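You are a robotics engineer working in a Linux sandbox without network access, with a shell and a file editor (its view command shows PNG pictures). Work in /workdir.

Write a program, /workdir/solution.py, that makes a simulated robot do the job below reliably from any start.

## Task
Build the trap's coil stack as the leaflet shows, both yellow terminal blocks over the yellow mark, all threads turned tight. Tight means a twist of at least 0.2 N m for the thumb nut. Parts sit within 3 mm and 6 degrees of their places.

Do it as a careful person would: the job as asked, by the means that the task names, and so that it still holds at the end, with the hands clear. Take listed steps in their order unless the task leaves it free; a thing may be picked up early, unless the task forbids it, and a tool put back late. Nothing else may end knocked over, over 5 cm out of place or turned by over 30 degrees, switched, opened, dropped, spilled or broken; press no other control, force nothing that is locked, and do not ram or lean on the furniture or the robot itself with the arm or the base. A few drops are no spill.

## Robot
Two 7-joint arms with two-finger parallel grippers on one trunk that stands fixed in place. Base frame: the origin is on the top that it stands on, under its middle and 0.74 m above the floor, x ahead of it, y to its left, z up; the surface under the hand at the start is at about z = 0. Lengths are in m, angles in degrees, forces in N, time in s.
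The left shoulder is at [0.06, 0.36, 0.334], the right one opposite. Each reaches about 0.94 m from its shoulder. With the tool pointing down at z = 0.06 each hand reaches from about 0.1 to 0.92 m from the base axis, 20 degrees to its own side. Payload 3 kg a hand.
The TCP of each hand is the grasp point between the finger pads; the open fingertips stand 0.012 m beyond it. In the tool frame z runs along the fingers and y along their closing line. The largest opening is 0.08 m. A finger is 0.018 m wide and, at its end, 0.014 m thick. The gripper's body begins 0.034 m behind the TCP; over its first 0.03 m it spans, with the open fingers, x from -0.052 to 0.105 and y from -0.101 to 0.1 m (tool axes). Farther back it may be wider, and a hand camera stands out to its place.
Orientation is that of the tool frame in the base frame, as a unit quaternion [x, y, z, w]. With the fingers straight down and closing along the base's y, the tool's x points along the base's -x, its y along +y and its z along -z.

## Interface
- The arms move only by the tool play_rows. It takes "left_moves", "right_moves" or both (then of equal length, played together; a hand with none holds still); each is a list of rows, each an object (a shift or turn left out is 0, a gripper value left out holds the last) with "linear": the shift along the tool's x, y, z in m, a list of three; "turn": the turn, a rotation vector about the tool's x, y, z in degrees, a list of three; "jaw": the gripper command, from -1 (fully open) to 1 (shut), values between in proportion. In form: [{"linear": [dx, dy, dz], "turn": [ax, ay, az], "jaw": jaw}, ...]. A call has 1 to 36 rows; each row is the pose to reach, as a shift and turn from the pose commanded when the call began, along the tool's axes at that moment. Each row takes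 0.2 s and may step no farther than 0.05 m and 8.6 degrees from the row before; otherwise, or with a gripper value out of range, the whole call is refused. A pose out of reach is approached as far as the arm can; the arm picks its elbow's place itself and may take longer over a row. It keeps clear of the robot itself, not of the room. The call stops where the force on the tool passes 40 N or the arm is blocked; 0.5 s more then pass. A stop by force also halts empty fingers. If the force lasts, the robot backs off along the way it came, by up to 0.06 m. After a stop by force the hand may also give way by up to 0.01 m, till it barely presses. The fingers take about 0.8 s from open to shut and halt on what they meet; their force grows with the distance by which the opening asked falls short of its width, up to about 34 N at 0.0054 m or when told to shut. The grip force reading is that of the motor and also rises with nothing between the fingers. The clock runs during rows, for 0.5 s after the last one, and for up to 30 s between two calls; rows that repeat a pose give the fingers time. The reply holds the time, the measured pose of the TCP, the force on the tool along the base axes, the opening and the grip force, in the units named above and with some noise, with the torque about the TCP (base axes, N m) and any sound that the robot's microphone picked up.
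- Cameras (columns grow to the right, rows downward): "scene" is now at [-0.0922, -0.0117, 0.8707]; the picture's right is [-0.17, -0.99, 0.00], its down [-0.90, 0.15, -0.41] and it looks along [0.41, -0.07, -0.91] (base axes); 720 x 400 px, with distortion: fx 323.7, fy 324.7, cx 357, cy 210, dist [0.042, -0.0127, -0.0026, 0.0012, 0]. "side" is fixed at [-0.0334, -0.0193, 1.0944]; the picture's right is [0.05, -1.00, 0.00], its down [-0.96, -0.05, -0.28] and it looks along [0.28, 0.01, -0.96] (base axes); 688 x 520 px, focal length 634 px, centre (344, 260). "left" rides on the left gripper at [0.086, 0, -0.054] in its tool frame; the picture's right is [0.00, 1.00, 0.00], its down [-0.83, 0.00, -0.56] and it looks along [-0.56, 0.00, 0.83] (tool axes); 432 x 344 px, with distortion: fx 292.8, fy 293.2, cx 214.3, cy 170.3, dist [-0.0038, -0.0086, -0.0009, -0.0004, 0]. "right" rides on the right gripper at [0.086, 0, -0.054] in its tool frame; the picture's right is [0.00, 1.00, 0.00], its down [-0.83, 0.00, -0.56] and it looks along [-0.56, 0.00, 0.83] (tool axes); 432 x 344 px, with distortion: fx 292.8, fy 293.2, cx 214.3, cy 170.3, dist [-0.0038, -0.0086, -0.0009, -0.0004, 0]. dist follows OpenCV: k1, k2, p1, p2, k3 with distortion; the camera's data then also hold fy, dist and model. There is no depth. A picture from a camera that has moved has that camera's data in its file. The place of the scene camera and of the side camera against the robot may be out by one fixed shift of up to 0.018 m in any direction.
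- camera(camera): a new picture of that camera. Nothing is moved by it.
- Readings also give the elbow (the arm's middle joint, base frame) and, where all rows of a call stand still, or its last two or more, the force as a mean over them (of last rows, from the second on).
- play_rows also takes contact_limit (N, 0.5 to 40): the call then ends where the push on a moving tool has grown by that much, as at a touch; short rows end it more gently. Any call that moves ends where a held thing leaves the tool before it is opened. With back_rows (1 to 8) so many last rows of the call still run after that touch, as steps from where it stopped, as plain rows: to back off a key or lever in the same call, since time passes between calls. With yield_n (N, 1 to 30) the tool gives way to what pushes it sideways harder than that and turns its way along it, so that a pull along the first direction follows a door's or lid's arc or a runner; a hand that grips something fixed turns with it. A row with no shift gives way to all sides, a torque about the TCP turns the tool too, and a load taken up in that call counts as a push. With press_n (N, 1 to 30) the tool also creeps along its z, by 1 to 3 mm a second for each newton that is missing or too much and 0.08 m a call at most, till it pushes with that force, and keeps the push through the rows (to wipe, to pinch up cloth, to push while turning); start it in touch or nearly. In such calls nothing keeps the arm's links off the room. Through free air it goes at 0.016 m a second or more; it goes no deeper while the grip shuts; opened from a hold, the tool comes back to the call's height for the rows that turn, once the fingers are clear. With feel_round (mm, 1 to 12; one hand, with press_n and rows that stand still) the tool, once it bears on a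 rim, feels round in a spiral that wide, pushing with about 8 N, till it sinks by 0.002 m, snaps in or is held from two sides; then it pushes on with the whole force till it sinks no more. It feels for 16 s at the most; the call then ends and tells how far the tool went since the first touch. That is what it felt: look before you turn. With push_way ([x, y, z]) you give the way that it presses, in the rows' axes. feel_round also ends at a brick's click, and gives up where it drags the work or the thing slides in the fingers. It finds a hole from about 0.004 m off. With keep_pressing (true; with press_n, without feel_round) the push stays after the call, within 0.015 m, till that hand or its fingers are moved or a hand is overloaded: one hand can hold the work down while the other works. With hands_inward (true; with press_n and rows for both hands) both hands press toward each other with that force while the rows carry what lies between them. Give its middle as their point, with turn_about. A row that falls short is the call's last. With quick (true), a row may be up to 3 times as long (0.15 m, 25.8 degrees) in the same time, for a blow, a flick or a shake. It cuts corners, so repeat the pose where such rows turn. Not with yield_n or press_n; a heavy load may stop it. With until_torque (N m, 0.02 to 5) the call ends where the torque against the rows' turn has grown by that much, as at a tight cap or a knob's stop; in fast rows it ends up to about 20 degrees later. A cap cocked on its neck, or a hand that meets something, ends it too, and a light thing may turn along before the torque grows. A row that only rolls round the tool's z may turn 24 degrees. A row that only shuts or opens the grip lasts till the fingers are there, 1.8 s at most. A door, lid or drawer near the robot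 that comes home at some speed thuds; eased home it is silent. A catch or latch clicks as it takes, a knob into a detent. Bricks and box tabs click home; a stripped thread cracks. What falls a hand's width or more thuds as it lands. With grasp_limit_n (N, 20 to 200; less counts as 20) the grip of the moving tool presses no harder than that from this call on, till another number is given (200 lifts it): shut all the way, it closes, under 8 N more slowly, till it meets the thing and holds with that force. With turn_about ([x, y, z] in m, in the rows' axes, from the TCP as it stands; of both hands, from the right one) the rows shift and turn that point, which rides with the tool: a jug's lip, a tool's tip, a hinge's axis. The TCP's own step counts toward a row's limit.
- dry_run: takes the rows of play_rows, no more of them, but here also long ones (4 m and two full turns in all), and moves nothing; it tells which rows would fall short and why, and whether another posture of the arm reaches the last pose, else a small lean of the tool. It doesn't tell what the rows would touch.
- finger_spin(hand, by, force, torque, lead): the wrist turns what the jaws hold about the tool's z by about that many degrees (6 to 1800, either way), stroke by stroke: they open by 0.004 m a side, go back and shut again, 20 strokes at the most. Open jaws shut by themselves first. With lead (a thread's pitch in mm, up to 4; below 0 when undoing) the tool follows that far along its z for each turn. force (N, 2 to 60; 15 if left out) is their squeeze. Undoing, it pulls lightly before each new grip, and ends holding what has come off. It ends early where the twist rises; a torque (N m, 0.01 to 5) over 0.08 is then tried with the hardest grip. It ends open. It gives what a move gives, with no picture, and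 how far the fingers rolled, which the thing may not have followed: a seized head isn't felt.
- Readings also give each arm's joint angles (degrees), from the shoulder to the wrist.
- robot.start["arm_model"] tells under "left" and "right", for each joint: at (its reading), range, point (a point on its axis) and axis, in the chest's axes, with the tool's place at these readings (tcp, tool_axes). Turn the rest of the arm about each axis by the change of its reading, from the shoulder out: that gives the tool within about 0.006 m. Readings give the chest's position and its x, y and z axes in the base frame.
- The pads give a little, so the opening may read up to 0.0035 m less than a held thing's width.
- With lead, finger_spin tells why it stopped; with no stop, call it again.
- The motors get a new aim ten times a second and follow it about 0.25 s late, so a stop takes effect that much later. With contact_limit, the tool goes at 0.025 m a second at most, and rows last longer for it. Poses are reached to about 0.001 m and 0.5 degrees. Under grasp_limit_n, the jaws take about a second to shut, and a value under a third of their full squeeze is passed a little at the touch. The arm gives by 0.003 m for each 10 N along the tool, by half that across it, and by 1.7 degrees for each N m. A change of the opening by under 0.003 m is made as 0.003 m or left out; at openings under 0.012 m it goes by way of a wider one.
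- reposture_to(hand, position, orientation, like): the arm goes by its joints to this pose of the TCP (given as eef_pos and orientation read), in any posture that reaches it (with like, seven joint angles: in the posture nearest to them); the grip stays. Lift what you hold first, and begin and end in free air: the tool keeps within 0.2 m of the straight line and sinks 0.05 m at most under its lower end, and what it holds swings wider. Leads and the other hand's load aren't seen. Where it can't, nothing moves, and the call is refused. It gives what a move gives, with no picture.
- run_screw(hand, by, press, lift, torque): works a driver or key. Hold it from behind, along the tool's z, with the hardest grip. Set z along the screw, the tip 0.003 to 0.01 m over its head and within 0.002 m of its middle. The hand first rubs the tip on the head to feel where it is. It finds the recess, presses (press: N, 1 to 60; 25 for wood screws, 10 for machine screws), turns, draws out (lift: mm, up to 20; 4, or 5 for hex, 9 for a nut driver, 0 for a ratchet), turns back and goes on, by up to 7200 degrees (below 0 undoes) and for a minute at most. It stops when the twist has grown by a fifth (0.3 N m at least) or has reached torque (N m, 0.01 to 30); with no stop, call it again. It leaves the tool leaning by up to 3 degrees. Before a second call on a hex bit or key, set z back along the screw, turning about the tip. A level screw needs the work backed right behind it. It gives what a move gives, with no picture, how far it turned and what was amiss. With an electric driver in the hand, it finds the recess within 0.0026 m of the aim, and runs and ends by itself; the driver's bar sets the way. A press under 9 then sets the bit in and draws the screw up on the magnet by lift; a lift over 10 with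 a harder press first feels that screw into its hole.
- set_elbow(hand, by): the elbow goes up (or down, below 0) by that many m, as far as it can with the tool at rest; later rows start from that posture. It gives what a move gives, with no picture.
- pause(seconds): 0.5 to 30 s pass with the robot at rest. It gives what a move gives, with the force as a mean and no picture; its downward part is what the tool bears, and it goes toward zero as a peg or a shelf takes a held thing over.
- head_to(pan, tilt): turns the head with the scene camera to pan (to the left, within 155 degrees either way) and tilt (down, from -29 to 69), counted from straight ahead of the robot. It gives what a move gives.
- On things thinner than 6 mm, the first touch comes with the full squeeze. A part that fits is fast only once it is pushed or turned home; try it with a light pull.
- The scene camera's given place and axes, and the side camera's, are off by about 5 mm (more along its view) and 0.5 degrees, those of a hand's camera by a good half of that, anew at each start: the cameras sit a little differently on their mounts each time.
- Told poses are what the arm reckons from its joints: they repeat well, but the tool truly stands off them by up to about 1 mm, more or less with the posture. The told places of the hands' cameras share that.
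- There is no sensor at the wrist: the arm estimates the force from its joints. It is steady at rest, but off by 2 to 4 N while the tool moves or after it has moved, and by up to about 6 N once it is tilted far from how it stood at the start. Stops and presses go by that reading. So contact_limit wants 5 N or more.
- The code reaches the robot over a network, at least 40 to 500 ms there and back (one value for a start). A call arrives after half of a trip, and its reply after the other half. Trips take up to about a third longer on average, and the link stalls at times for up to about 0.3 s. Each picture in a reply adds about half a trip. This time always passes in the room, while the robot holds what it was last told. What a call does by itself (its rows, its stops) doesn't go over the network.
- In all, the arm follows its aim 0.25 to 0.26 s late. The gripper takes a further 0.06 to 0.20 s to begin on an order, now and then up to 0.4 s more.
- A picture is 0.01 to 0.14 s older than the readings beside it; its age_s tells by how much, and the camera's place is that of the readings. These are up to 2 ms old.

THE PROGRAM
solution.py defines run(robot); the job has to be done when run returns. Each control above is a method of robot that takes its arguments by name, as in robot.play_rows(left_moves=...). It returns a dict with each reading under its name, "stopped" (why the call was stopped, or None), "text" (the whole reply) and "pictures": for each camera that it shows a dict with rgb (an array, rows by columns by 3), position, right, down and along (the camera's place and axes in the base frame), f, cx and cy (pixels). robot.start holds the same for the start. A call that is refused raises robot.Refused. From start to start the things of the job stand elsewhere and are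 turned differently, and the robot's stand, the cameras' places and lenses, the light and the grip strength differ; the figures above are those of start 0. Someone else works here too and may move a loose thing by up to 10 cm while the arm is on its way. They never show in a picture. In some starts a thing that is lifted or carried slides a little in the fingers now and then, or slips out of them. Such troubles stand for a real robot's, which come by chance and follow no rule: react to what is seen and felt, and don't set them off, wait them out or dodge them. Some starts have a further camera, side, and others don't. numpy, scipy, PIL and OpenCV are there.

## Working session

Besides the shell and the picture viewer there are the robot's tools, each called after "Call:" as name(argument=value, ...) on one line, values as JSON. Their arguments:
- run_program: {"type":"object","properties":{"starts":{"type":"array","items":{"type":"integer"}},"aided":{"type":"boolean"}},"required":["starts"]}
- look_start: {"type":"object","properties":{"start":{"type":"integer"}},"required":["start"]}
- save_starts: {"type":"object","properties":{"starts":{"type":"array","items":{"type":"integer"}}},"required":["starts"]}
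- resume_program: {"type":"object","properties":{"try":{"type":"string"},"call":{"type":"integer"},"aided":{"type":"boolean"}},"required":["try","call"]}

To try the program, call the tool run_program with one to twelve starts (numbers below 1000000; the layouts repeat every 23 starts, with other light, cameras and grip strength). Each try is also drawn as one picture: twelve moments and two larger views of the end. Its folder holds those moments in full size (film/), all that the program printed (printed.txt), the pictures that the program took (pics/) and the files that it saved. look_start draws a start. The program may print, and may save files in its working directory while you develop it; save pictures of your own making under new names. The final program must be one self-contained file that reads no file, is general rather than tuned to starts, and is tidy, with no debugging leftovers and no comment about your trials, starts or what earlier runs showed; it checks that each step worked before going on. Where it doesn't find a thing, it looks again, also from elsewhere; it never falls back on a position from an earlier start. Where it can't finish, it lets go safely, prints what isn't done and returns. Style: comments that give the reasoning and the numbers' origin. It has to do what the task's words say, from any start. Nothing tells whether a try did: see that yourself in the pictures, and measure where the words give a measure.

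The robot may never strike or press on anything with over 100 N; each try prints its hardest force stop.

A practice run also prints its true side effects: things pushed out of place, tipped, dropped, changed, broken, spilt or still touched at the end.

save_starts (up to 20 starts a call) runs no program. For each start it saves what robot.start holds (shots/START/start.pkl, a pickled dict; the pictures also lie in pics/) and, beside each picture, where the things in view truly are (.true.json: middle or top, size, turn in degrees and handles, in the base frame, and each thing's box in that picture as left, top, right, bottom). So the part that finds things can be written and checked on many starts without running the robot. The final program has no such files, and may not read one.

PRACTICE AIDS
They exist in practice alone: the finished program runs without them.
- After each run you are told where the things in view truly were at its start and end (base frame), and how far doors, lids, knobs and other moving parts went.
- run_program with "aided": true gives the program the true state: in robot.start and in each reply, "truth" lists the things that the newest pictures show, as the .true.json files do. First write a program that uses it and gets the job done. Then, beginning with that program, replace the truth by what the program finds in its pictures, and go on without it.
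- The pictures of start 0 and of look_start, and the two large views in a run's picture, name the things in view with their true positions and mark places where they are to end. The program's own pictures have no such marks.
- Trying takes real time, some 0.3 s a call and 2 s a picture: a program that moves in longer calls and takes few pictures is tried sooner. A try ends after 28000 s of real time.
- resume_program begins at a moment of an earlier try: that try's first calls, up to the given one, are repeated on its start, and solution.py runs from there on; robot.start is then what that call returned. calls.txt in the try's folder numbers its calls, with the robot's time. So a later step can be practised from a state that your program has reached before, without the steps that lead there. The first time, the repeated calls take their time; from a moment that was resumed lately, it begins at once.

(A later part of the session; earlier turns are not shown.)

```bash
cd /workdir; wc -l src/*; cat src/00_head.py src/10_parts.py src/30_kin.py
```

```text
  107 src/00_head.py
  185 src/10_parts.py
  358 src/20_vision.py
  269 src/30_kin.py
  125 src/40_arm.py
  242 src/50_bench.py
  407 src/60_job.py
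 1693 total
"""Builds the trap's coil stack on its four rods."""
import collections
import copy
import functools
import itertools
import math

import cv2
import numpy as np
from scipy.optimize import least_squares
from scipy.spatial.transform import Rotation

MM = 0.001


class Trouble(Exception):
    """A step did not work; the text says what was seen or felt."""


class Refusal(Trouble):
    """The robot would not take a call, and nothing has moved."""


# ---------------------------------------------------------------- poses (4 x 4 matrices)

inv = np.linalg.inv


def frame(axes, origin=(0, 0, 0)):
    pose = np.eye(4)
    pose[:3, :3], pose[:3, 3] = axes, origin
    return pose


def spin(axis, radians):
    """Rotation matrices about x, y or z, for one angle or an array of them."""
    k = "xyz".index(axis)
    i, j = (k + 1) % 3, (k + 2) % 3
    out = np.zeros(np.shape(radians) + (3, 3))
    out[..., i, i] = out[..., j, j] = np.cos(radians)
    out[..., j, i] = np.sin(radians)
    out[..., i, j] = -out[..., j, i]
    out[..., k, k] = 1
    return out


def shift(x=0.0, y=0.0, z=0.0):
    return frame(np.eye(3), (x, y, z))


def turn(axis, degrees):
    return frame(spin(axis, math.radians(degrees)))


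def level(x, y, z, yaw):
    return shift(x, y, z) @ turn("z", yaw)


def nudge(six):
    """The pose for a shift (m) and a rotation vector (radians)."""
    return frame(cv2.Rodrigues(np.array(six[3:], float))[0], six[:3])


def offset(start, end):
    """The inverse of nudge: from start to end, in start's axes."""
    step = inv(start) @ end
    return np.r_[step[:3, 3], Rotation.from_matrix(step[:3, :3]).as_rotvec()]


def size_of(way):
    """An offset as one length, with its turn counted at 0.1 m from the axis."""
    return np.linalg.norm(way * [1, 1, 1, 0.1, 0.1, 0.1])


def raised(pose, height):
    return shift(z=height) @ pose


def at_height(pose, height):
    return raised(pose, height - pose[2, 3])


def apply(pose, points):
    return points @ pose[:3, :3].T + pose[:3, 3]


def heading(pose):
    return math.degrees(math.atan2(pose[1, 0] - pose[0, 1], pose[0, 0] + pose[1, 1]))


def slant(pose):
    """Degrees between a pose's z axis and the upright."""
    return math.degrees(math.acos(min(1.0, max(-1.0, pose[2, 2]))))


def apart(a, b):
    """Level distance between two poses."""
    return math.hypot(*(a[:2, 3] - b[:2, 3]))


def wrap(degrees, period=360):
    return (degrees + period / 2) % period - period / 2


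# Fingers down, closing along y, the hand's camera looking along x.
DOWN = turn("y", 180)


# ---------------------------------------------------------------- the parts
# Sizes are in mm and were measured from close pictures of the parts. Each part's frame lies in
# the middle of its underside, with x along its length; terminal blocks and the mark are at -y.

class Solid:
    """An upright box (size: length and width) or cylinder (size: radius), with holes in it."""

    def __init__(self, x, y, size, low, high, holes=()):
        self.edged = True
        self.round = np.isscalar(size)
        self.middle = np.array([x, y, (low + high) / 2]) * MM
        self.half = np.array([*([size, size] if self.round else np.divide(size, 2)), (high - low) / 2]) * MM
        self.holes = holes

    def edges(self, eye, spacing):
        """Points along the edges that an eye may see, and the edges' directions there."""
        def line(a, b):
            length = np.linalg.norm(b - a)
            share = np.linspace(0, 1, 3 + int(length / spacing))[1:-1, None]
            return self.middle + a + share * (b - a), np.tile((b - a) / length, (len(share), 1))

        up = np.array([0, 0, self.half[2]])
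        if self.round:
            radius = self.half[0]
            angle = np.linspace(0, 2 * np.pi, 10 + int(6 * radius / spacing), endpoint=False)
            ring = spin("z", angle)
            pieces = [(self.middle + ring[:, :, 0] * radius + end, ring[:, :, 1]) for end in (up, -up)]
            dx, dy = (eye - self.middle)[:2]
            grazing = math.acos(radius / max(math.hypot(dx, dy), radius))
            posts = spin("z", math.atan2(dy, dx) + np.array([grazing, -grazing]))[:, :, 0] * radius
        else:
            posts = np.array([(1, 1, 0), (-1, 1, 0), (-1, -1, 0), (1, -1, 0)]) * self.half
            pieces = [line(posts[k - 1] + end, posts[k] + end) for k in range(4) for end in (up, -up)]
        return pieces + [line(post - up, post + up) for post in posts]

    def crossing(self, points, ways):
        """How far along each ray it enters and leaves this solid."""
        points = points - self.middle
        ways = np.where(np.abs(ways) < 1e-9, 1e-9, ways)
        enter = (-np.sign(ways) * self.half - points) / ways
        leave = (np.sign(ways) * self.half - points) / ways
        if self.round:
            a, b = (ways[:, :2] ** 2).sum(1), (points * ways)[:, :2].sum(1)
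            root = np.sqrt(np.maximum(b * b - a * ((points[:, :2] ** 2).sum(1) - self.half[0] ** 2), 0))
            enter[:, :2], leave[:, :2] = ((-b - root) / a)[:, None], ((-b + root) / a)[:, None]
        return enter.max(1), leave.min(1)

    def hides(self, points, eye):
        ways = eye - points
        ways /= np.linalg.norm(ways, axis=1)[:, None]
        enter, leave = self.crossing(points, ways)
        enter = np.maximum(enter, 0)
        hidden = leave - enter > 0.3 * MM
        for hole in self.holes:
            first, last = hole.crossing(points, ways)
            hidden &= (first > enter + 0.1 * MM) | (last < leave - 0.1 * MM)
        return hidden

    def screen(self, place):
        """A copy at a place that only hides things, 1 mm larger since parts have that much play."""
        other = copy.copy(self)
        other.middle, other.half, other.holes, other.edged = apply(place, self.middle), self.half + MM, (), False
        return other

    def corners(self):
        return self.middle + np.array(list(itertools.product((-1, 1), repeat=3))) * self.half


def outline(solids, eye, spacing):
    """The points on the edges of these solids that the eye does see, and their directions."""
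    pieces = [piece for solid in solids if solid.edged
              for each in (solid, *solid.holes) for piece in each.edges(eye, spacing)]
    points, ways = (np.vstack(part) for part in zip(*pieces))
    seen = ~np.any([solid.hides(points, eye) for solid in solids], axis=0)
    return points[seen], ways[seen]


RODS = [(47, 36), (-47, 36), (-47, -36), (47, -36)]
BASE_TOP, ROD_TOP = 14, 108


def tube(x, y, outer, inner, low, high):
    return Solid(x, y, outer, low, high, [Solid(x, y, inner, low, high)])


def plate(hole, middle_hole):
    holes = [Solid(x, y, hole, 0, 5) for x, y in RODS] + [Solid(0, 0, middle_hole, 0, 5)]
    return Solid(0, 0, (118, 96), 0, 5, holes)


class Kind:
    """One kind of part.

    solids: its shape; the first of them gives the outline by which it is searched for.
    tint: its colour against the mat round it, as (log R/G, log B/G, log G), and the spread of that.
    period: the turn (degrees) after which it looks the same; 0 for a round part.
    grip: the hand's turns against the part, the width that the jaws read on it (mm), and the
        height on the part (mm) down to which the fingertips go.
    yellow: where its terminal block or mark is."""

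    def __init__(self, name, solids, tint, spread, period, grip=((), 0, 0), count=1, yellow=None):
        self.name, self.solids, self.period, self.count, self.yellow = name, solids, period, count, yellow
        self.tint, self.spread = np.array(tint), np.array(spread)
        self.hand_turns, self.width, self.tips = grip[0], grip[1] * MM, grip[2] * MM
        self.opening = min(self.width + 15 * MM, 0.08)
        self.corners = np.vstack([solid.corners() for solid in solids])
        self.half = np.abs(self.corners).max(0) * [1, 1, 0.5]
        self.radius = math.hypot(*self.half[:2]) if period else self.half[0]
        self.small = self.radius < 0.05
        first = solids[0]
        # The ways in which it may rest: the pose, the outline's half sizes and the outline's height.
        self.rests = [(np.eye(4), first.half[:1 if first.round else 2], first.middle[2] + first.half[2])]


ANY_TURN = range(0, 360, 15)
# The base plate's rim is bevelled, so its outline lies 2 mm under its top; the rods' tips taper.
BASE = Kind("base", [Solid(0, 0, (180, 150), 0, BASE_TOP - 2), Solid(0, -59, (34, 12), BASE_TOP, BASE_TOP + 0.1),
                     *(Solid(x, y, 2.9, BASE_TOP, ROD_TOP - 3.5) for x, y in RODS)],
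            (0.15, 0.35, 0.3), (0.15, 0.45, 0.9), 360, yellow=(0, -59, BASE_TOP))
# A coil is taken across its winding, between the bosses and clear of the terminal block.
COIL = [plate(4.1, 21), tube(0, 0, 37.5, 21, 5, 20), tube(0, 0, 36.2, 21, 20, 22), tube(0, 0, 25.5, 21, 22, 22.1),
        Solid(0, -43.3, (26, 8.4), 5, 16.5), *(tube(x, y, 6.9, 4.1, 5, 22) for x, y in RODS)]
COIL_GRIP = ((90, 270, 78, 102, 258, 282), 74, 6.5)
RED = Kind("red coil", COIL, (1.2, 0.05, -0.8), (0.45, 0.5, 0.7), 360, COIL_GRIP, yellow=(0, -44, 16))
BLUE = Kind("blue coil", COIL, (-0.18, 0.72, -0.45), (0.22, 0.3, 0.6), 360, COIL_GRIP, yellow=(0, -44, 16))
CRADLE = Kind("cell cradle", [plate(3.5, 7.8), Solid(0, 0, (79.4, 31.5), 5, 16, [Solid(0, 0, (72, 24.5), 5, 16)])],
              (0.37, -0.1, 0.1), (0.12, 0.17, 0.5), 180, ((0, 180), 31, 6.5))
CLAMP = Kind("clamp plate", [plate(3.7, 16), tube(0, 0, 20.3, 16, 5, 19.5)],
             (0.22, 0.15, -0.75), (0.16, 0.32, 0.45), 180, (ANY_TURN, 40, 6.5))
# The cell is 70 mm long with its chamfered caps. It is held above the 11 mm that go into the pocket.
CELL = Kind("glass cell", [Solid(0, 0, (58, 22), 0, 22), *(Solid(x, 0, (5.2, 20.4), 0, 22) for x in (-31.6, 31.6))],
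            (0.13, 0.3, 0.3), (0.1, 0.25, 0.55), 180, ((0, 180), 21.5, 12.5))
# A sleeve is held by its top, since the rod comes through it toward the palm.
SLEEVE = Kind("spacer sleeve", [tube(0, 0, 8, 3.9, 0, 27.6)], (0.2, 0.15, 0.25), (0.1, 0.15, 0.55), 0,
              (ANY_TURN, 15, 18.5), count=4)
SLEEVE.rests.append((shift(-0.014, 0, 0.008) @ turn("y", 90), np.array([0.014, 0.008]), 0.008))
NUT = Kind("thumb nut", [tube(0, 0, 12.5, 3.1, 5, 15), tube(0, 0, 7.7, 3.1, 0, 5)],
           (0.42, -0.5, 0.1), (0.18, 0.3, 0.7), 0, (ANY_TURN, 25, 4), count=4)
NUT.rests += [(shift(-0.01, 0, 0.0125) @ turn("y", 90), np.array([0.005, 0.0125]), 0.0125),
              (shift(z=0.015) @ turn("y", 180), np.array([0.0125]), 0.01)]
KINDS = [RED, BLUE, CRADLE, CLAMP, CELL, NUT, SLEEVE]  # the large ones first

# The leaflet's steps 2 to 8: each part and its place on the base.
STEPS = ([(RED, shift(z=0.014)), (CRADLE, shift(z=0.036)), (CELL, shift(z=0.041))]
         + [(SLEEVE, shift(x * MM, y * MM, 0.041)) for x, y in RODS]
         + [(BLUE, shift(z=0.069)), (CLAMP, shift(z=0.091))]
         + [(NUT, shift(x * MM, y * MM, 0.096)) for x, y in RODS[::2] + RODS[1::2]])  # crosswise

# The leaflet itself: a board that leans back by 30 degrees from its lower edge.
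LEAFLET = [Solid(0, 151.5, (420, 303), -1, 0)]
LEAFLET_LEAN = turn("x", 60)


class Thing:
    """A part and where it is. Of a sighting, share tells how many edges fit and merit how sure it is."""

    def __init__(self, kind, pose, share=0.0, merit=0.0):
        self.kind, self.pose, self.share, self.merit = kind, pose, share, merit

    def middle(self):
        return self.pose @ shift(z=self.kind.half[2])

    def holds(self, other):
        """Whether the other's middle lies within this part's outline."""
        return (np.abs(offset(self.middle(), other.middle())[:2]) < self.kind.half[:2] + 2 * MM).all()

    def upright(self):
        return slant(self.pose) < 45

    def lying(self):
        return 45 <= slant(self.pose) < 135

    def lowest(self):
        """The height of its lowest point."""
        up = np.abs(self.pose[2, :3])
        return min(apply(self.pose, solid.middle)[2] - solid.half[2] * up[2]
                   - (solid.half[0] * math.hypot(*up[:2]) if solid.round else solid.half[:2] @ up[:2])
                   for solid in self.kind.solids)

    def footing(self):
        """The level pose under its middle, with x along its length."""
        along = self.pose[:, 2 if self.lying() else 0]
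        return level(*self.middle()[:2, 3], self.lowest(), math.degrees(math.atan2(along[1], along[0])))


# ---------------------------------------------------------------- the arms' shape and reach

# Link lengths and joint ranges as the robot's arm model gives them, with all joints at zero.
# The left arm is the mirror image of the right one.
UPPER_ARM = np.array([0.0825, 0, 0.316])
FOREARM = np.array([-0.0825, 0, 0.384])
WRIST = np.array([-0.088, 0, 0.207])
LOWEST = np.array([-164, -99, -164, 6, -164, -33, -209])
HIGHEST = np.array([164, 99, 164, 174, 164, 130, 119])  # joint 6 cut short: hand off the forearm

# Balls that cover the right arm: link, x, y, z, radius (mm). Links 0 to 2 are counted from the
# shoulder, 3 from the elbow, 4 and 5 from the wrist, and 6, the gripper and its camera, from the TCP.
BALLS = np.array(
    [(0, 0, y, z, 62) for y, z in ((-68, 0), (68, 0), (-30, -75), (30, -75))]
    + [(1, 0, y, 80, 60) for y in (-30, 30)]
    + [(2, 0, 0, 160, 60), (2, 35, 0, 240, 66), (3, 0, -52, 0, 60), (3, 0, 52, 0, 60),
       (3, -50, 0, 60, 66), (3, -82, 0, 130, 58), (3, -82, 0, 190, 56),
       (4, 0, 45, -140, 50), (4, 0, 75, -75, 42), (4, 0, 75, 0, 55), (4, 0, 0, 0, 55),
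       (5, -45, 0, 0, 55), (5, -88, 0, -5, 50), (5, -88, 0, 40, 48),
       (6, 0, 0, -120, 45), (6, 0, -58, -125, 32), (6, 0, 58, -125, 32),
       (6, 0, -91, -45, 12), (6, 0, 91, -45, 12), (6, -30, 0, -58, 22),
       (6, 86, 0, -54, 20), (6, 52, 0, -68, 16), (6, 72, 0, -85, 18)]
    + [(6, 0, y, -64, 30) for y in (-75, -45, -15, 15, 45, 75)], float) * [1, MM, MM, MM, MM]


def finger_balls(opening):
    """Balls round both fingers, which are 14 mm thick at the end and thicker toward the root."""
    return np.array([(6, 0, side * (opening / 2 + out), z, radius) for side in (-1, 1)
                     for out, z, radius in ((0.007, 0.002, 0.011), (0.009, -0.013, 0.012),
                                            (0.013, -0.026, 0.014))])


def load_balls(held):
    """Balls round a part whose pose is given in the tool's frame."""
    steps = [np.linspace(0.012 - a, a - 0.012, 4) if a > 0.015 else [0] for a in held.kind.half[:2]]
    middles = apply(held.middle(), np.array(list(itertools.product(*steps, [0]))))
    return np.c_[np.full(len(middles), 6), middles, np.full(len(middles), 0.016)]


class Linkage:
    """Where an arm's links are for given joint angles (degrees), and the other way round."""

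    def __init__(self, side):
        self.side = side  # 1 for the left arm, -1 for the right
        self.shoulder = np.array([0.06, 0.36 * side, 0.334])
        self.sense = np.array([-side, 1, -side, 1, -side, 1, -side])

    def links(self, joints):
        """Axes and origins of the seven links, for one posture or an array of them."""
        angles = np.radians(joints) * self.sense
        axes = list(itertools.accumulate((spin("zy"[i % 2], angles[..., i]) for i in range(7)), np.matmul))
        elbow = self.shoulder + axes[2] @ UPPER_ARM
        wrist = elbow + axes[3] @ FOREARM
        shoulder = np.broadcast_to(self.shoulder, elbow.shape)
        return axes, [shoulder] * 3 + [elbow, wrist, wrist, wrist + axes[5] @ WRIST]

    def tool(self, joints):
        axes, origins = self.links(joints)
        return frame(axes[6], origins[6])

    def balls(self, joints, balls):
        """The balls' middles in the base frame: postures by balls by 3."""
        axes, origins = (np.stack(part, 1)[:, balls[:, 0].astype(int)] for part in self.links(joints))
        local = balls[:, 1:4].copy()
        local[balls[:, 0] < 6, 1] *= -self.side
        return origins + np.einsum("knij,nj->kni", axes, local)

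    def postures(self, pose):
        """All postures that give this tool pose, with joint 7 stepped through its range.

        Joint 7 fixes the wrist's place, that fixes the elbow's bend, and the line from the
        shoulder to the wrist, seen from both sides of the wrist, then fixes joints 5 and 6."""
        q7 = np.radians(np.arange(LOWEST[6], HIGHEST[6], 1.5)) * self.sense[6]
        hand = pose[:3, :3] @ spin("z", -q7)
        span = pose[:3, 3] - hand @ WRIST - self.shoulder
        upper, fore = np.linalg.norm(UPPER_ARM), np.linalg.norm(FOREARM)
        found = []
        with np.errstate(invalid="ignore", divide="ignore"):
            q4 = (np.arccos(((span ** 2).sum(1) - upper ** 2 - fore ** 2) / (2 * upper * fore))
                  + math.atan2(UPPER_ARM[0], UPPER_ARM[2]) - math.atan2(FOREARM[0], FOREARM[2]))
            from_arm = spin("y", -q4) @ UPPER_ARM + FOREARM
            from_hand = np.einsum("nji,nj->ni", hand, span)
            for flip in (1, -1):
                q6 = (np.arctan2(-from_hand[:, 0], from_hand[:, 2])
                      + flip * np.arccos(from_arm[:, 2] / np.hypot(from_hand[:, 0], from_hand[:, 2])))
                between = np.einsum("nij,nj->ni", spin("y", q6), from_hand)
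                q5 = np.arctan2(0, from_arm[:, 0]) - np.arctan2(between[:, 1], between[:, 0])
                m = hand @ spin("y", -q6) @ spin("z", -q5) @ spin("y", -q4)
                for k in (1, -1):
                    found.append(np.c_[np.arctan2(k * m[:, 1, 2], k * m[:, 0, 2]), k * np.arccos(m[:, 2, 2]),
                                       np.arctan2(k * m[:, 2, 1], -k * m[:, 2, 0]), q4, q5, q6, q7])
            joints = (np.degrees(np.vstack(found)) * self.sense - LOWEST) % 360 + LOWEST
            return joints[(joints <= HIGHEST).all(1)]

    def follow(self, joints, pose):
        """The postures along a straight move, which the arm makes with the least joint motion."""
        start = self.tool(joints)
        way = offset(start, pose)
        steps = 1 + int(max(np.linalg.norm(way[:3]) / 0.012, np.linalg.norm(way[3:]) / 0.1))
        path = [joints]
        for k in [*range(1, steps + 1), steps]:
            axes, origins = self.links(path[-1])
            pivots = np.array([axes[i][:, (2, 1)[i % 2]] for i in range(7)]) * self.sense[:, None]
            jacobian = np.vstack([np.cross(pivots, origins[6] - np.array(origins)).T, pivots.T])
            error = offset(frame(axes[6], origins[6]), start @ nudge(way * k / steps))
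            error = np.r_[axes[6] @ error[:3], axes[6] @ error[3:]]
            path.append(path[-1] + np.degrees(np.linalg.pinv(jacobian) @ error))


def room_to_limits(joints):
    return np.minimum(joints - LOWEST, HIGHEST - joints).min(-1)


def awkwardness(joints):
    """A cost for postures near a joint's limit or twisted far from elbow-up."""
    near = np.exp(-np.minimum(joints - LOWEST, HIGHEST - joints) / 6).sum(-1)
    return 3 * near + ((joints[..., [0, 2, 4]] / [200, 130, 160]) ** 2).sum(-1)


def block(pose, half, radius=0.0):
    """An obstacle: a box with these half sizes, grown by radius in its own x and y."""
    return inv(pose), half, radius


def blocks_of(thing):
    """A block for each piece of a part that is worth one."""
    return [block(thing.pose @ shift(*solid.middle), solid.half * [1 - solid.round, 1 - solid.round, 1],
                  solid.half[0] * solid.round) for solid in thing.kind.solids if solid.half[2] > 2 * MM]


def distances(points, blocks):
    """From each point to the nearest block."""
    poses, halves, radii = (np.array(part, np.float32) for part in zip(*blocks))
    local = points.reshape(-1, 3).astype(np.float32) @ poses[:, :3, :3].reshape(-1, 3).T
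    beyond = np.maximum(np.abs(local + poses[:, :3, 3].ravel()) - halves.ravel(), 0) ** 2
    across = np.maximum(np.sqrt(beyond[:, 0::3] + beyond[:, 1::3]) - radii, 0)
    return np.sqrt((across ** 2 + beyond[:, 2::3]).min(1)).reshape(points.shape[:-1])


def pedestal(side):
    """An arm's fixed column and the foot that trails behind it, as the cameras show them."""
    return [block(shift(0.06, 0.36 * side, 0.15), (0, 0, 0.15), 0.064),
            block(shift(0.0, 0.36 * side, 0.04), (0.06, 0.005, 0.045), 0.07),
            block(shift(-0.03, 0.36 * side, 0.01), (0.045, 0.075, 0.012), 0.02)]


# The head's post: a round foot, a plate on it, a bar that leans back by 10 degrees, and the head.
POST = [block(shift(0, 0, 0.045), (0, 0, 0.045), 0.05),
        block(shift(-0.016, 0, 0.1), (0.09, 0.025, 0.012)),
        block(shift(0, 0, 0.11) @ turn("y", -10) @ shift(z=0.36), (0, 0, 0.36), 0.024),
        block(shift(-0.12, 0, 0.87), (0, 0, 0.08), 0.11)]

SHY = 15 * MM  # the robot seldom agrees to go nearer to itself than this


def keep_out(side):
    """Round each column's foot the robot keeps more room than it needs; dry_run gave the size."""
    return block(shift(0.069, 0.35 * side, 0.06), (0, 0, 0.06), 0.081)


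class Space:
    """Tells where one arm may be, with what it holds, and finds ways there.

    other: blocks for the other arm. barred: tool poses that the robot would not go to."""

    def __init__(self, linkage, blocks, other, opening, held=None, barred=()):
        self.linkage, self.barred = linkage, barred
        self.blocks = blocks + POST
        self.own = pedestal(linkage.side) + [keep_out(linkage.side)]
        self.other = other + pedestal(-linkage.side) + [keep_out(-linkage.side)]
        self.hand = np.vstack([BALLS, finger_balls(opening)])
        self.laden = np.vstack([self.hand, load_balls(held)]) if held else self.hand

    def room(self, joints, at_work=False):
        """For each posture, the least room to the things round it, and that to the robot itself.

        In case something has been overlooked, the links stay 60 mm over the table and the hand
        30 mm. At work the fingers may come down to it, and their load is meant to touch."""
        balls = self.hand if at_work else self.laden
        link, radius = balls[:, 0], balls[:, 4]
        middles = self.linkage.balls(joints, balls)

        def to(blocks, first_link):
            return (distances(middles[:, link >= first_link], blocks) - radius[link >= first_link]).min(1)

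        height = middles[..., 2] - radius - np.where(link < 6, 0.06, 0 if at_work else 0.03)
        outer, inner = link >= 4, link <= 2
        pairs = np.linalg.norm(middles[:, outer, None] - middles[:, None, inner], axis=3)
        pairs -= radius[outer, None] + radius[inner]
        return (np.minimum(to(self.blocks, 1), height[:, :len(BALLS) if at_work else None].min(1)),
                np.min([pairs.min((1, 2)), to(self.own, 3), to(self.other, 2)], 0))

    def allows(self, path):
        """Whether a straight move through these postures stays in range and touches nothing."""
        return (room_to_limits(path).min() > 1.5 and np.abs(np.diff(path, axis=0)).max() < 12
                and np.min(self.room(path, True)) > 0.5 * MM)

    def reach(self, start, end, near):
        """The cheapest posture at start from which a straight move gets to end: (cost, joints)."""
        options = self.linkage.postures(end)
        options = options[room_to_limits(options) > 3]
        if not len(options) or any(size_of(offset(start, pose)) < 0.02 for pose in self.barred):
            return None
        things, itself = self.room(options, True)
        cost = (awkwardness(options) + np.abs(options - near).max(1) / 300
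                + 3 * np.exp(-things / 0.012) + 3 * np.exp((SHY - itself) / 0.012))
        cost[np.minimum(things, itself) < 2.5 * MM] = np.inf
        for _ in range(6):
            if cost.min() == np.inf:
                break
            best = options[cost.argmin()]
            path = self.linkage.follow(best, start)
            if self.allows(path) and room_to_limits(path).min() > 3 and np.min(self.room(path[-1:])) > 0.008:
                return cost.min() + awkwardness(path[-1]) / 2, path[-1]
            cost[np.abs(options - best).max(1) < 15] = np.inf
        return None

    def route(self, start, goal, rng, direct=True):
        """Postures from start to goal, with a free straight line in joint space between each two."""
        def clearance(path):
            things, itself = self.room(path)
            return np.minimum(things, itself - SHY)

        ends = np.array([start, goal])
        at_ends = clearance(ends) - 0.001
        steepest = max(60, *(slant(self.linkage.tool(q) @ DOWN) + 10 for q in (start, goal)))

        def roomy(path):  # 15 mm off everything, or less close to an end that has less
            need = (at_ends + np.abs(path[:, None] - ends).max(2) * 0.0005).min(1)
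            return (clearance(path) >= np.minimum(need, 0.015)).all()

        def free(a, b):
            path = np.linspace(a, b, 2 + int(np.abs(a - b).max() / 1.5))
            if self.linkage.links(path)[0][6][:, 2, 2].max() > -math.cos(math.radians(steepest)):
                return False
            return roomy(path[::5]) and roomy(path)

        def shorten(path):
            if len(path) <= 2:
                return path
            last = next(k for k in range(len(path) - 1, 0, -1) if k == 1 or free(path[0], path[k]))
            return path[:1] + shorten(path[last:])

        if direct:  # straight there, or else over things
            over = [self.linkage.follow(q, raised(self.linkage.tool(q), 0.08))[-1] for q in ends]
            for between in ([], over[:1], over[1:], over):
                path = [start, *between, goal]
                if all(room_to_limits(q) > 2 for q in between) and all(map(free, path, path[1:])):
                    return path
        # Two trees grow from the ends, toward postures strewn ever wider round the direct line.
        trees = [[[start]], [[goal]]]
        for k in range(2500):
            aim = start + (goal - start) * rng.random() + rng.normal(0, 12 + min(k / 8, 45), 7)
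            aim = np.clip(aim, LOWEST + 3, HIGHEST - 3)
            tree, other = trees[k % 2], trees[1 - k % 2]
            branch = min(tree, key=lambda b: np.abs(b[-1] - aim).sum())
            aim = branch[-1] + (aim - branch[-1]) * min(1, rng.uniform(10, 60) / np.abs(aim - branch[-1]).max())
            if not (roomy(aim[None]) and free(branch[-1], aim)):
                continue
            tree.append(branch + [aim])
            facing = min(other, key=lambda b: np.abs(b[-1] - aim).sum())
            if free(aim, facing[-1]):
                path = tree[-1] + facing[::-1]
                path = path if k % 2 == 0 else path[::-1]
                return shorten(path) if direct else path
        return None
```

```bash
cd /workdir; cat src/40_arm.py src/50_bench.py
```

```text
# ---------------------------------------------------------------- moving one arm

FOLDED = np.array([0, -47, 0, 114, 0, 113, 0.0])  # the hand high over its own shoulder, out of the head's view


class Arm:
    """One arm with its gripper and camera. readings is shared by both and kept up to date."""

    def __init__(self, robot, readings, name):
        self.robot, self.readings, self.name = robot, readings, name
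        self.linkage = Linkage(1 if name == "left" else -1)
        self.aim = self.pose()  # the commanded pose, from which rows count
        self.opening, self.shut = 0.08, False
        self.held = None  # a Thing, with its pose in the tool's frame
        self.lost_at = None  # the tool's pose when a part slipped out
        self.mount = np.eye(4)
        self.parked = np.r_[self.joints()[0], FOLDED[1:]]  # not swung round until the wall's place is known
        self.barred = []  # tool poses that the robot refused or fell short of
        self.base = None  # the base's pose as this arm's joints and camera have it
        self.camera = inv(self.aim) @ View(robot.start["pictures"][name]).pose

    def call(self, control, **arguments):
        try:
            reply = getattr(self.robot, control)(**arguments)
        except self.robot.Refused as refusal:
            raise Refusal(f"{control} was refused ({refusal})") from refusal
        self.readings.update(reply)
        return reply

    def read(self, what):
        return self.readings[f"{self.name}_{what}"]

    def pose(self):
        return frame(Rotation.from_quat(self.read("orientation")).as_matrix(), self.read("eef_pos"))

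    def joints(self):
        return np.array(self.read("joint angles"))

    def grips(self, kind):
        """Whether the jaws stand at this kind's width. Pads give, and round parts sink into their grooves."""
        return abs(self.read("finger_gap") - kind.width) < 2.5 * MM and self.read("finger_force") > 8

    def arrive(self, goal, stopped, slack):
        """Notes where a move ended. A row that falls short is not told, so the pose is checked too."""
        error = offset(goal, self.pose())
        astray = np.linalg.norm(error[:3]) > slack or np.linalg.norm(error[3:]) > math.radians(3)
        self.aim = self.pose() if stopped or astray else goal
        if self.held and ("left the tool" in (stopped or "") or self.read("finger_gap") < self.held.kind.width - 5 * MM):
            name, self.held, self.lost_at = self.held.kind.name, None, self.pose()
            raise Trouble(f"the {name} slipped out of the fingers")
        if astray and not stopped:
            raise Trouble(f"the {self.name} arm fell short of its aim")

    def moves(self, ways):
        """The argument of play_rows or dry_run for these offsets from the commanded pose."""
        return {f"{self.name}_moves": [{"linear": way[:3].tolist(), "turn": np.degrees(way[3:]).tolist()}
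                                       for way in ways]}

    def would_reach(self, poses):
        """Whether the robot agrees to go straight from pose to pose."""
        reply = self.call("dry_run", **self.moves(offset(self.aim, pose) for pose in poses))
        return "fall short" not in reply["text"]

    def slide(self, goal, step=0.025, ease=1.0, **options):
        """A straight move; with ease over 1 it slows toward its end. Gives why it was stopped, if it was."""
        way = offset(self.aim, goal)
        count = math.ceil(ease * max(np.linalg.norm(way[:3]) / step, np.linalg.norm(way[3:]) / 0.1))
        shares = 1 - np.linspace(1, 0, min(max(count, 1), 36) + 1)[1:] ** ease
        stopped = self.call("play_rows", **self.moves(np.outer(shares, way)), **options)["stopped"]
        self.arrive(goal, stopped, 4 * MM)
        return stopped

    def feel(self, goal, newtons=7):
        """A slow straight move that ends at a touch. Under 6 N the force's own error would stop it."""
        return self.slide(goal, 0.005, 1.5, contact_limit=newtons)

    def feel_for_hole(self):
        """Spirals on what the part bears on until it sinks. Gives whether it sank."""
        start = self.pose()
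        self.call("play_rows", **self.moves(np.zeros((3, 6))), press_n=8, feel_round=4,
                  push_way=(-start[2, :3]).tolist())
        self.arrive(self.pose(), None, 4 * MM)
        return start[2, 3] - self.aim[2, 3] > 2 * MM

    def set_jaws(self, opening, **options):
        self.call("play_rows", **{f"{self.name}_moves": [{"jaw": 1 - opening / 0.04}]}, **options)
        self.opening, self.shut = max(opening, self.read("finger_gap")), opening == 0

    def swing(self, joints):
        """A move that is straight in the joints, cut up to keep reposture_to's bounds.

        Gives False if the robot refused it, or took another posture than the one asked for."""
        start = self.joints()
        track = self.linkage.links(np.linspace(start, joints, 21))[1][6]
        if (np.linalg.norm(track - np.linspace(track[0], track[-1], 21), axis=1).max() > 0.15
                or track[:, 2].min() < track[[0, -1], 2].min() - 0.035):
            return self.swing((start + joints) / 2) and self.swing(joints)
        goal = self.linkage.tool(joints)
        try:
            stopped = self.call("reposture_to", hand=self.name, position=goal[:3, 3].tolist(), like=joints.tolist(),
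                                orientation=Rotation.from_matrix(goal[:3, :3]).as_quat().tolist())["stopped"]
        except Refusal:
            return False
        self.arrive(goal, stopped, 4 * MM)
        if stopped:
            raise Trouble(f"the {self.name} arm was stopped on its way: {stopped}")
        return np.abs(self.joints() - joints).max() < 15

    def view(self):
        """A picture from the hand's camera, without the fingers."""
        view = View(self.call("camera", camera=self.name)["pictures"][self.name], self.mount)
        inner = self.read("finger_gap") / 2
        for side in (-1, 1):
            view.cover(apply(self.pose(), np.array(
                [(x, side * (inner + y), z) for x in (-0.0105, 0.0105)
                 for y, z in ((0, 0.012), (0.014, 0.012), (0, -0.034), (0.028, -0.034))])))
        return view

    def blocks(self, joints):
        """This arm in a posture, as an obstacle for the other."""
        balls = BALLS[[0, 1, 2, 3, 6, 8, 9, 12, 15, 18, 21, 26, 29, 34]]
        middles = self.linkage.balls(joints[None], balls)[0]
        return [block(shift(*middle), (0, 0, radius), radius) for middle, radius in zip(middles, balls[:, 4] + 0.04 * (balls[:, 0] > 0))]


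# ---------------------------------------------------------------- knowing what is where

class Bench:
    """What is known of the table, and the moves that serve to find it out."""

    def __init__(self, robot):
        readings = dict(robot.start)
        self.arms = [Arm(robot, readings, name) for name in ("left", "right")]
        self.active = None  # one arm works at a time
        self.base = self.leaflet = None
        self.head_error = np.zeros(3)  # the shift that sets the head's camera right
        self.loose, self.built = [], []
        self.last_seen = None  # where to begin looking for a part that has gone missing
        self.dropped = None  # the kind of a part that may have fallen anywhere
        self.sides = itertools.count()  # each search looks from another side than the last
        self.rng = np.random.default_rng(0)

    def wall(self):
        """The base is fixed to the bench. A duct on the wall runs 0.4 m behind it, with tools under it."""
        return [block(self.base @ shift(0, 0.885, 0), (2.0, 0.5, 2.0)), block(self.base @ shift(0, 0.365, 0), (2.0, 0.05, 0.07))]

    def fixtures(self):
        """Blocks for the leaflet, the wall behind it, the base and what is built on it."""
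        if self.leaflet is None:  # until it has been seen, anything ahead may be as high as it is
            return [block(shift(0.9, 0, 0), (0.65, 1.0, 0.255))] + (self.wall() if self.base is not None else [])
        board = LEAFLET[0]
        # The rods count as thin: the gripper is narrower where it passes them than its balls are.
        return ([block(self.leaflet @ LEAFLET_LEAN @ shift(*board.middle), board.half + 0.008),
                 block(self.leaflet @ shift(0, 0.17, 0), (0.215, 0.03, 0.265)),
                 block(self.base, (0.09, 0.075, BASE_TOP * MM)), *self.wall()]
                + [block(self.base @ shift(x * MM, y * MM), (0, 0, ROD_TOP * MM), 1 * MM) for x, y in RODS]
                + [each for part in self.built for each in blocks_of(Thing(part.kind, self.base @ part.pose))])

    def screens(self):
        return [solid.screen(part.pose) for part in self.built for solid in part.kind.solids]

    def space(self, arm, opening=None, held=None, without=None):
        other = next(each for each in self.arms if each is not arm)
        blocks = self.fixtures() + [each for thing in self.loose if thing is not without for each in blocks_of(thing)[:2]]
        posture = other.parked if other is self.active else other.joints()
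        return Space(arm.linkage, blocks, other.blocks(posture), opening or arm.opening, held, arm.barred)

    def travel(self, arm, joints):
        """Takes an arm to a posture, by another way if the robot refuses the first."""
        if self.active not in (None, arm):
            self.travel(self.active, self.active.parked)
        self.active = arm
        goal = arm.linkage.tool(joints)
        for attempt in range(4):
            path = self.space(arm, held=arm.held).route(arm.joints(), joints, self.rng, direct=attempt == 0)
            if path is None:
                break
            if all(arm.swing(posture) for posture in path[1:]) or size_of(offset(goal, arm.aim)) < 1 * MM:
                return
        arm.barred.append(goal)
        raise Trouble(f"no way was found for the {arm.name} arm")

    def park(self):
        for arm in self.arms:
            if np.abs(arm.joints() - arm.parked).max() > 5:
                self.travel(arm, arm.parked)
                self.active = None

    def viewpoints(self, arm, spot, distance):
        """Postures that give the arm's camera a clear view of a spot: (cost, joints, heading), best first."""
        space = self.space(arm)
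        sight = arm.camera[:3, :3] @ [0, -0.12, 1]  # above the picture's middle, clear of the fingers
        found = []
        for tilt, yaw in itertools.product((0, 25), range(0, 360, 30)):
            pose = turn("z", yaw) @ DOWN @ turn("y", tilt)
            eye = spot - pose[:3, :3] @ sight * distance
            pose[:3, 3] = eye - pose[:3, :3] @ arm.camera[:3, 3]
            line = np.linspace(spot, eye, 12)[4:]
            if distances(line, POST + pedestal(1) + pedestal(-1) + self.fixtures()[:1]).min() > 0.025:
                option = space.reach(pose, pose, arm.joints())
                if option:
                    found.append((option[0] + tilt / 100 + 0.5 * (arm is not self.active), option[1], yaw))
        return sorted(found, key=lambda each: each[0])

    def on_mat(self, places):
        """The mat is 1.4 m wide, and is free up to the tools by the wall; the robot's feet stand on it."""
        x, y = places[:, 0] - 0.06, np.abs(np.abs(places[:, 1]) - 0.36)
        feet = (np.hypot(x, y) < 0.08) | (x < 0.04) & (y < 0.12) | (np.hypot(*places[:, :2].T) < 0.06)
        return (np.abs(apply(inv(self.base), places)[:, :2] - [0, -0.05]) < [0.69, 0.37]).all(1) & ~feet

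    def fallen(self, view):
        """Sightings of the kind that was dropped, on or against the base, the stack or other parts."""
        kind = self.dropped
        blocks = self.fixtures() + [each for thing in self.loose if not thing.kind.small and thing.kind is not kind
                                    for each in blocks_of(thing)]

        def credible(thing):
            if kind.period:
                return thing.lowest() > -4 * MM and (thing.lowest() > 3 * MM or slant(thing.pose) > 3)
            if any(apart(thing.middle(), self.base @ shift(x * MM, y * MM)) < 0.009 for x, y in RODS):
                return kind is NUT and thing.upright() and thing.lowest() > 0.09 and not any(
                    part.kind is NUT and apart(thing.pose, self.base @ part.pose) < 0.02 for part in self.built)
            foot, middle = distances(np.array([thing.footing()[:3, 3], thing.middle()[:3, 3]]), blocks)
            return thing.lowest() > 3 * MM and foot < 5 * MM and middle > 3 * MM  # borne, and not sunk in

        return list(filter(credible, perched(view, kind)))

    def note(self, view):
        """Brings the list of loose parts up to date from a picture. Gives those that it shows."""
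        kinds = [kind for kind in KINDS if sum(part.kind is kind for part in self.built) < kind.count]
        view.cover(apply(self.leaflet @ LEAFLET_LEAN, LEAFLET[0].corners() * [1.06, 1.04, 1]))
        view.keep_to(self.on_mat)
        close = view.pose[2, 3] < 0.42 and view.open.any()
        things = self.fallen(view) if self.dropped and close else []
        for solid in BASE.solids + self.screens():
            view.cover(apply(self.base, solid.corners()))
        if view.open.any():
            # A sleeve is easily knocked over; a nut topples only in a fall.
            toppled = [SLEEVE, self.dropped] + [thing.kind for thing in self.loose if not thing.upright()]
            things += [thing for kind in kinds for thing in candidates(view, kind, kind in toppled)]
        # A piece of a part that is half out of sight can pass for a smaller part.
        cut = [thing for thing in self.loose if not view.shows(apply(thing.pose, thing.kind.corners)).all()]
        seen = [thing for thing in sightings(view, things, self.loose) if thing.lowest() > 3 * MM
                or not any(other.kind.radius > thing.kind.radius and other.holds(thing) for other in cut)]
        for kind in kinds:
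            new = [thing for thing in seen if thing.kind is kind]
            old = [thing for thing in self.loose if thing.kind is kind and not any(each.holds(thing) for each in seen)
                   and all(apart(thing.middle(), each.middle()) > 0.035 for each in new)]
            old.sort(key=lambda thing: view.shows(thing.middle()[None, :3, 3])[0])  # missed here: doubtful
            left = kind.count - sum(part.kind is kind for part in self.built)
            self.loose = [thing for thing in self.loose if thing.kind is not kind] + (new + old)[:left + 1]
        return seen

    def head_view(self):
        view = View(self.arms[0].call("camera", camera="scene")["pictures"]["scene"])
        view.pose[:3, 3] += self.head_error
        return view

    def find_base(self, view):
        """Notes the base if the picture shows it, and with it where the arms can wait clear of the wall."""
        bases = sightings(view, candidates(view, BASE))
        if bases:
            self.base = bases[0].pose
            for arm in self.arms:
                postures = FOLDED + np.outer([0, 10, -10, 20, -20, 30, -30, 45, -45], np.eye(7)[0])
                room = Space(arm.linkage, self.wall(), [], 0.08).room(postures)[0]
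                arm.parked = postures[np.minimum(room, 0.02).argmax()]
        return bool(bases)

    def survey(self):
        """Finds the base, the leaflet and the parts, and sets the cameras right against the base."""
        self.find_base(self.head_view())
        for pan in (None, 0, 25, -25):
            self.park()
            if pan is not None:
                self.arms[0].call("head_to", pan=pan, tilt=64)
            view = self.head_view()
            leaflet = find_leaflet(view)
            if self.find_base(view) and leaflet is not None:
                break
        else:
            raise Trouble("the base and the leaflet were not found")
        self.leaflet, by_head = leaflet, self.base
        for arm in self.arms:
            self.calibrate(arm)
        self.head_error = self.base[:3, 3] - by_head[:3, 3]
        self.leaflet = shift(*self.head_error) @ leaflet
        view.pose[:3, 3] += self.head_error
        self.note(view)

    def calibrate(self, arm):
        """Finds how a hand's camera truly sits, from views of the bare base from three sides.

        An error in the camera's place turns with the hand, while the base stays put."""
        views, poses, headings = [], [], []
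        for distance in (0.32, 0.25, 0.28, 0.3, 0.34, 0.27):
            options = self.viewpoints(arm, self.base[:3, 3] + [0, 0, 0.03], distance)
            if not options:
                continue
            _, joints, yaw = min(options, key=lambda each: each[0] + sum(
                3 * math.exp(-(wrap(each[2] - other) / 70) ** 2) for other in headings))
            self.travel(arm, joints)
            view = arm.view()
            headings.append(yaw)
            found = [thing.pose for thing in sightings(view, candidates(view, BASE)) if apart(thing.pose, self.base) < 0.12]
            if not found:
                continue
            views, poses = views + [view], poses + found[:1]
            if len(views) < 3:
                continue
            guess = level(*np.mean(poses, 0)[:2, 3], 0, heading(np.mean(poses, 0)))
            numbers, share = fit(views, BASE.solids, lambda n, each: inv(each.told @ nudge(n[:6])) @ guess @ nudge(n[6:]),
                                 np.r_[spreads(2.5, 2.5, 5, 0.4, 0.4, 0.4), spreads(5, 5, 0, 0, 0, 1)], 8)
            if share > 0.55:
                arm.mount, arm.base = nudge(numbers[:6]), guess @ nudge(numbers[6:])
                self.base = arm.base
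                return
        raise Trouble(f"the {arm.name} hand's camera did not make out the base")

    def look_at(self, spot, distance, choice=0):
        """The arm that sees a spot best and its picture, or None. choice picks another side to look from."""
        for _ in range(3):
            options = [(*option, arm) for arm in self.arms for option in self.viewpoints(arm, spot, distance)]
            if not options:
                break
            best = min(options, key=lambda each: each[0])
            _, joints, _, arm = min(options, key=lambda each: each[0] + abs(wrap(each[2] - best[2] - 110 * choice)) / 60)
            try:
                self.travel(arm, joints)
                return arm, arm.view()
            except Trouble as trouble:
                print(f"Looking from elsewhere: {trouble}.")
        return None

    def look_for_parts(self, spot, distance=0.3, choice=0):
        look = self.look_at(np.array([*spot[:2], 0]), distance, choice)
        if look:
            self.note(look[1])

    def search_for(self, kind, near):
        """Makes sure that a part of this kind is known. Gives False if none is found.

        It looks near the part's last place, by the head, then all over. If that is in vain the part
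        may have fallen onto something, so the next rounds begin at the base and allow for that."""
        def known():
            return any(thing.kind is kind for thing in self.loose)

        spots = [apply(self.base, np.array([x, y, 0]))
                 for x in np.linspace(-0.52, 0.52, 5) for y in (0.17, -0.04, -0.25)]
        for _ in range(3):
            for _ in range(3 if self.dropped else 1):
                if near is not None and not known():
                    self.look_for_parts(near, 0.27, next(self.sides))
            if not known():
                self.park()
                self.note(self.head_view())
            todo = list(spots)
            while todo and not known():
                here = (self.active or self.arms[0]).pose()[:3, 3]
                nearest = np.linalg.norm(todo - here, axis=1).argmin()
                self.look_for_parts(todo.pop(nearest), 0.36, next(self.sides) if self.dropped else 0)
            if known():
                return True
            self.dropped, near = kind, self.base[:3, 3]
        return False
```

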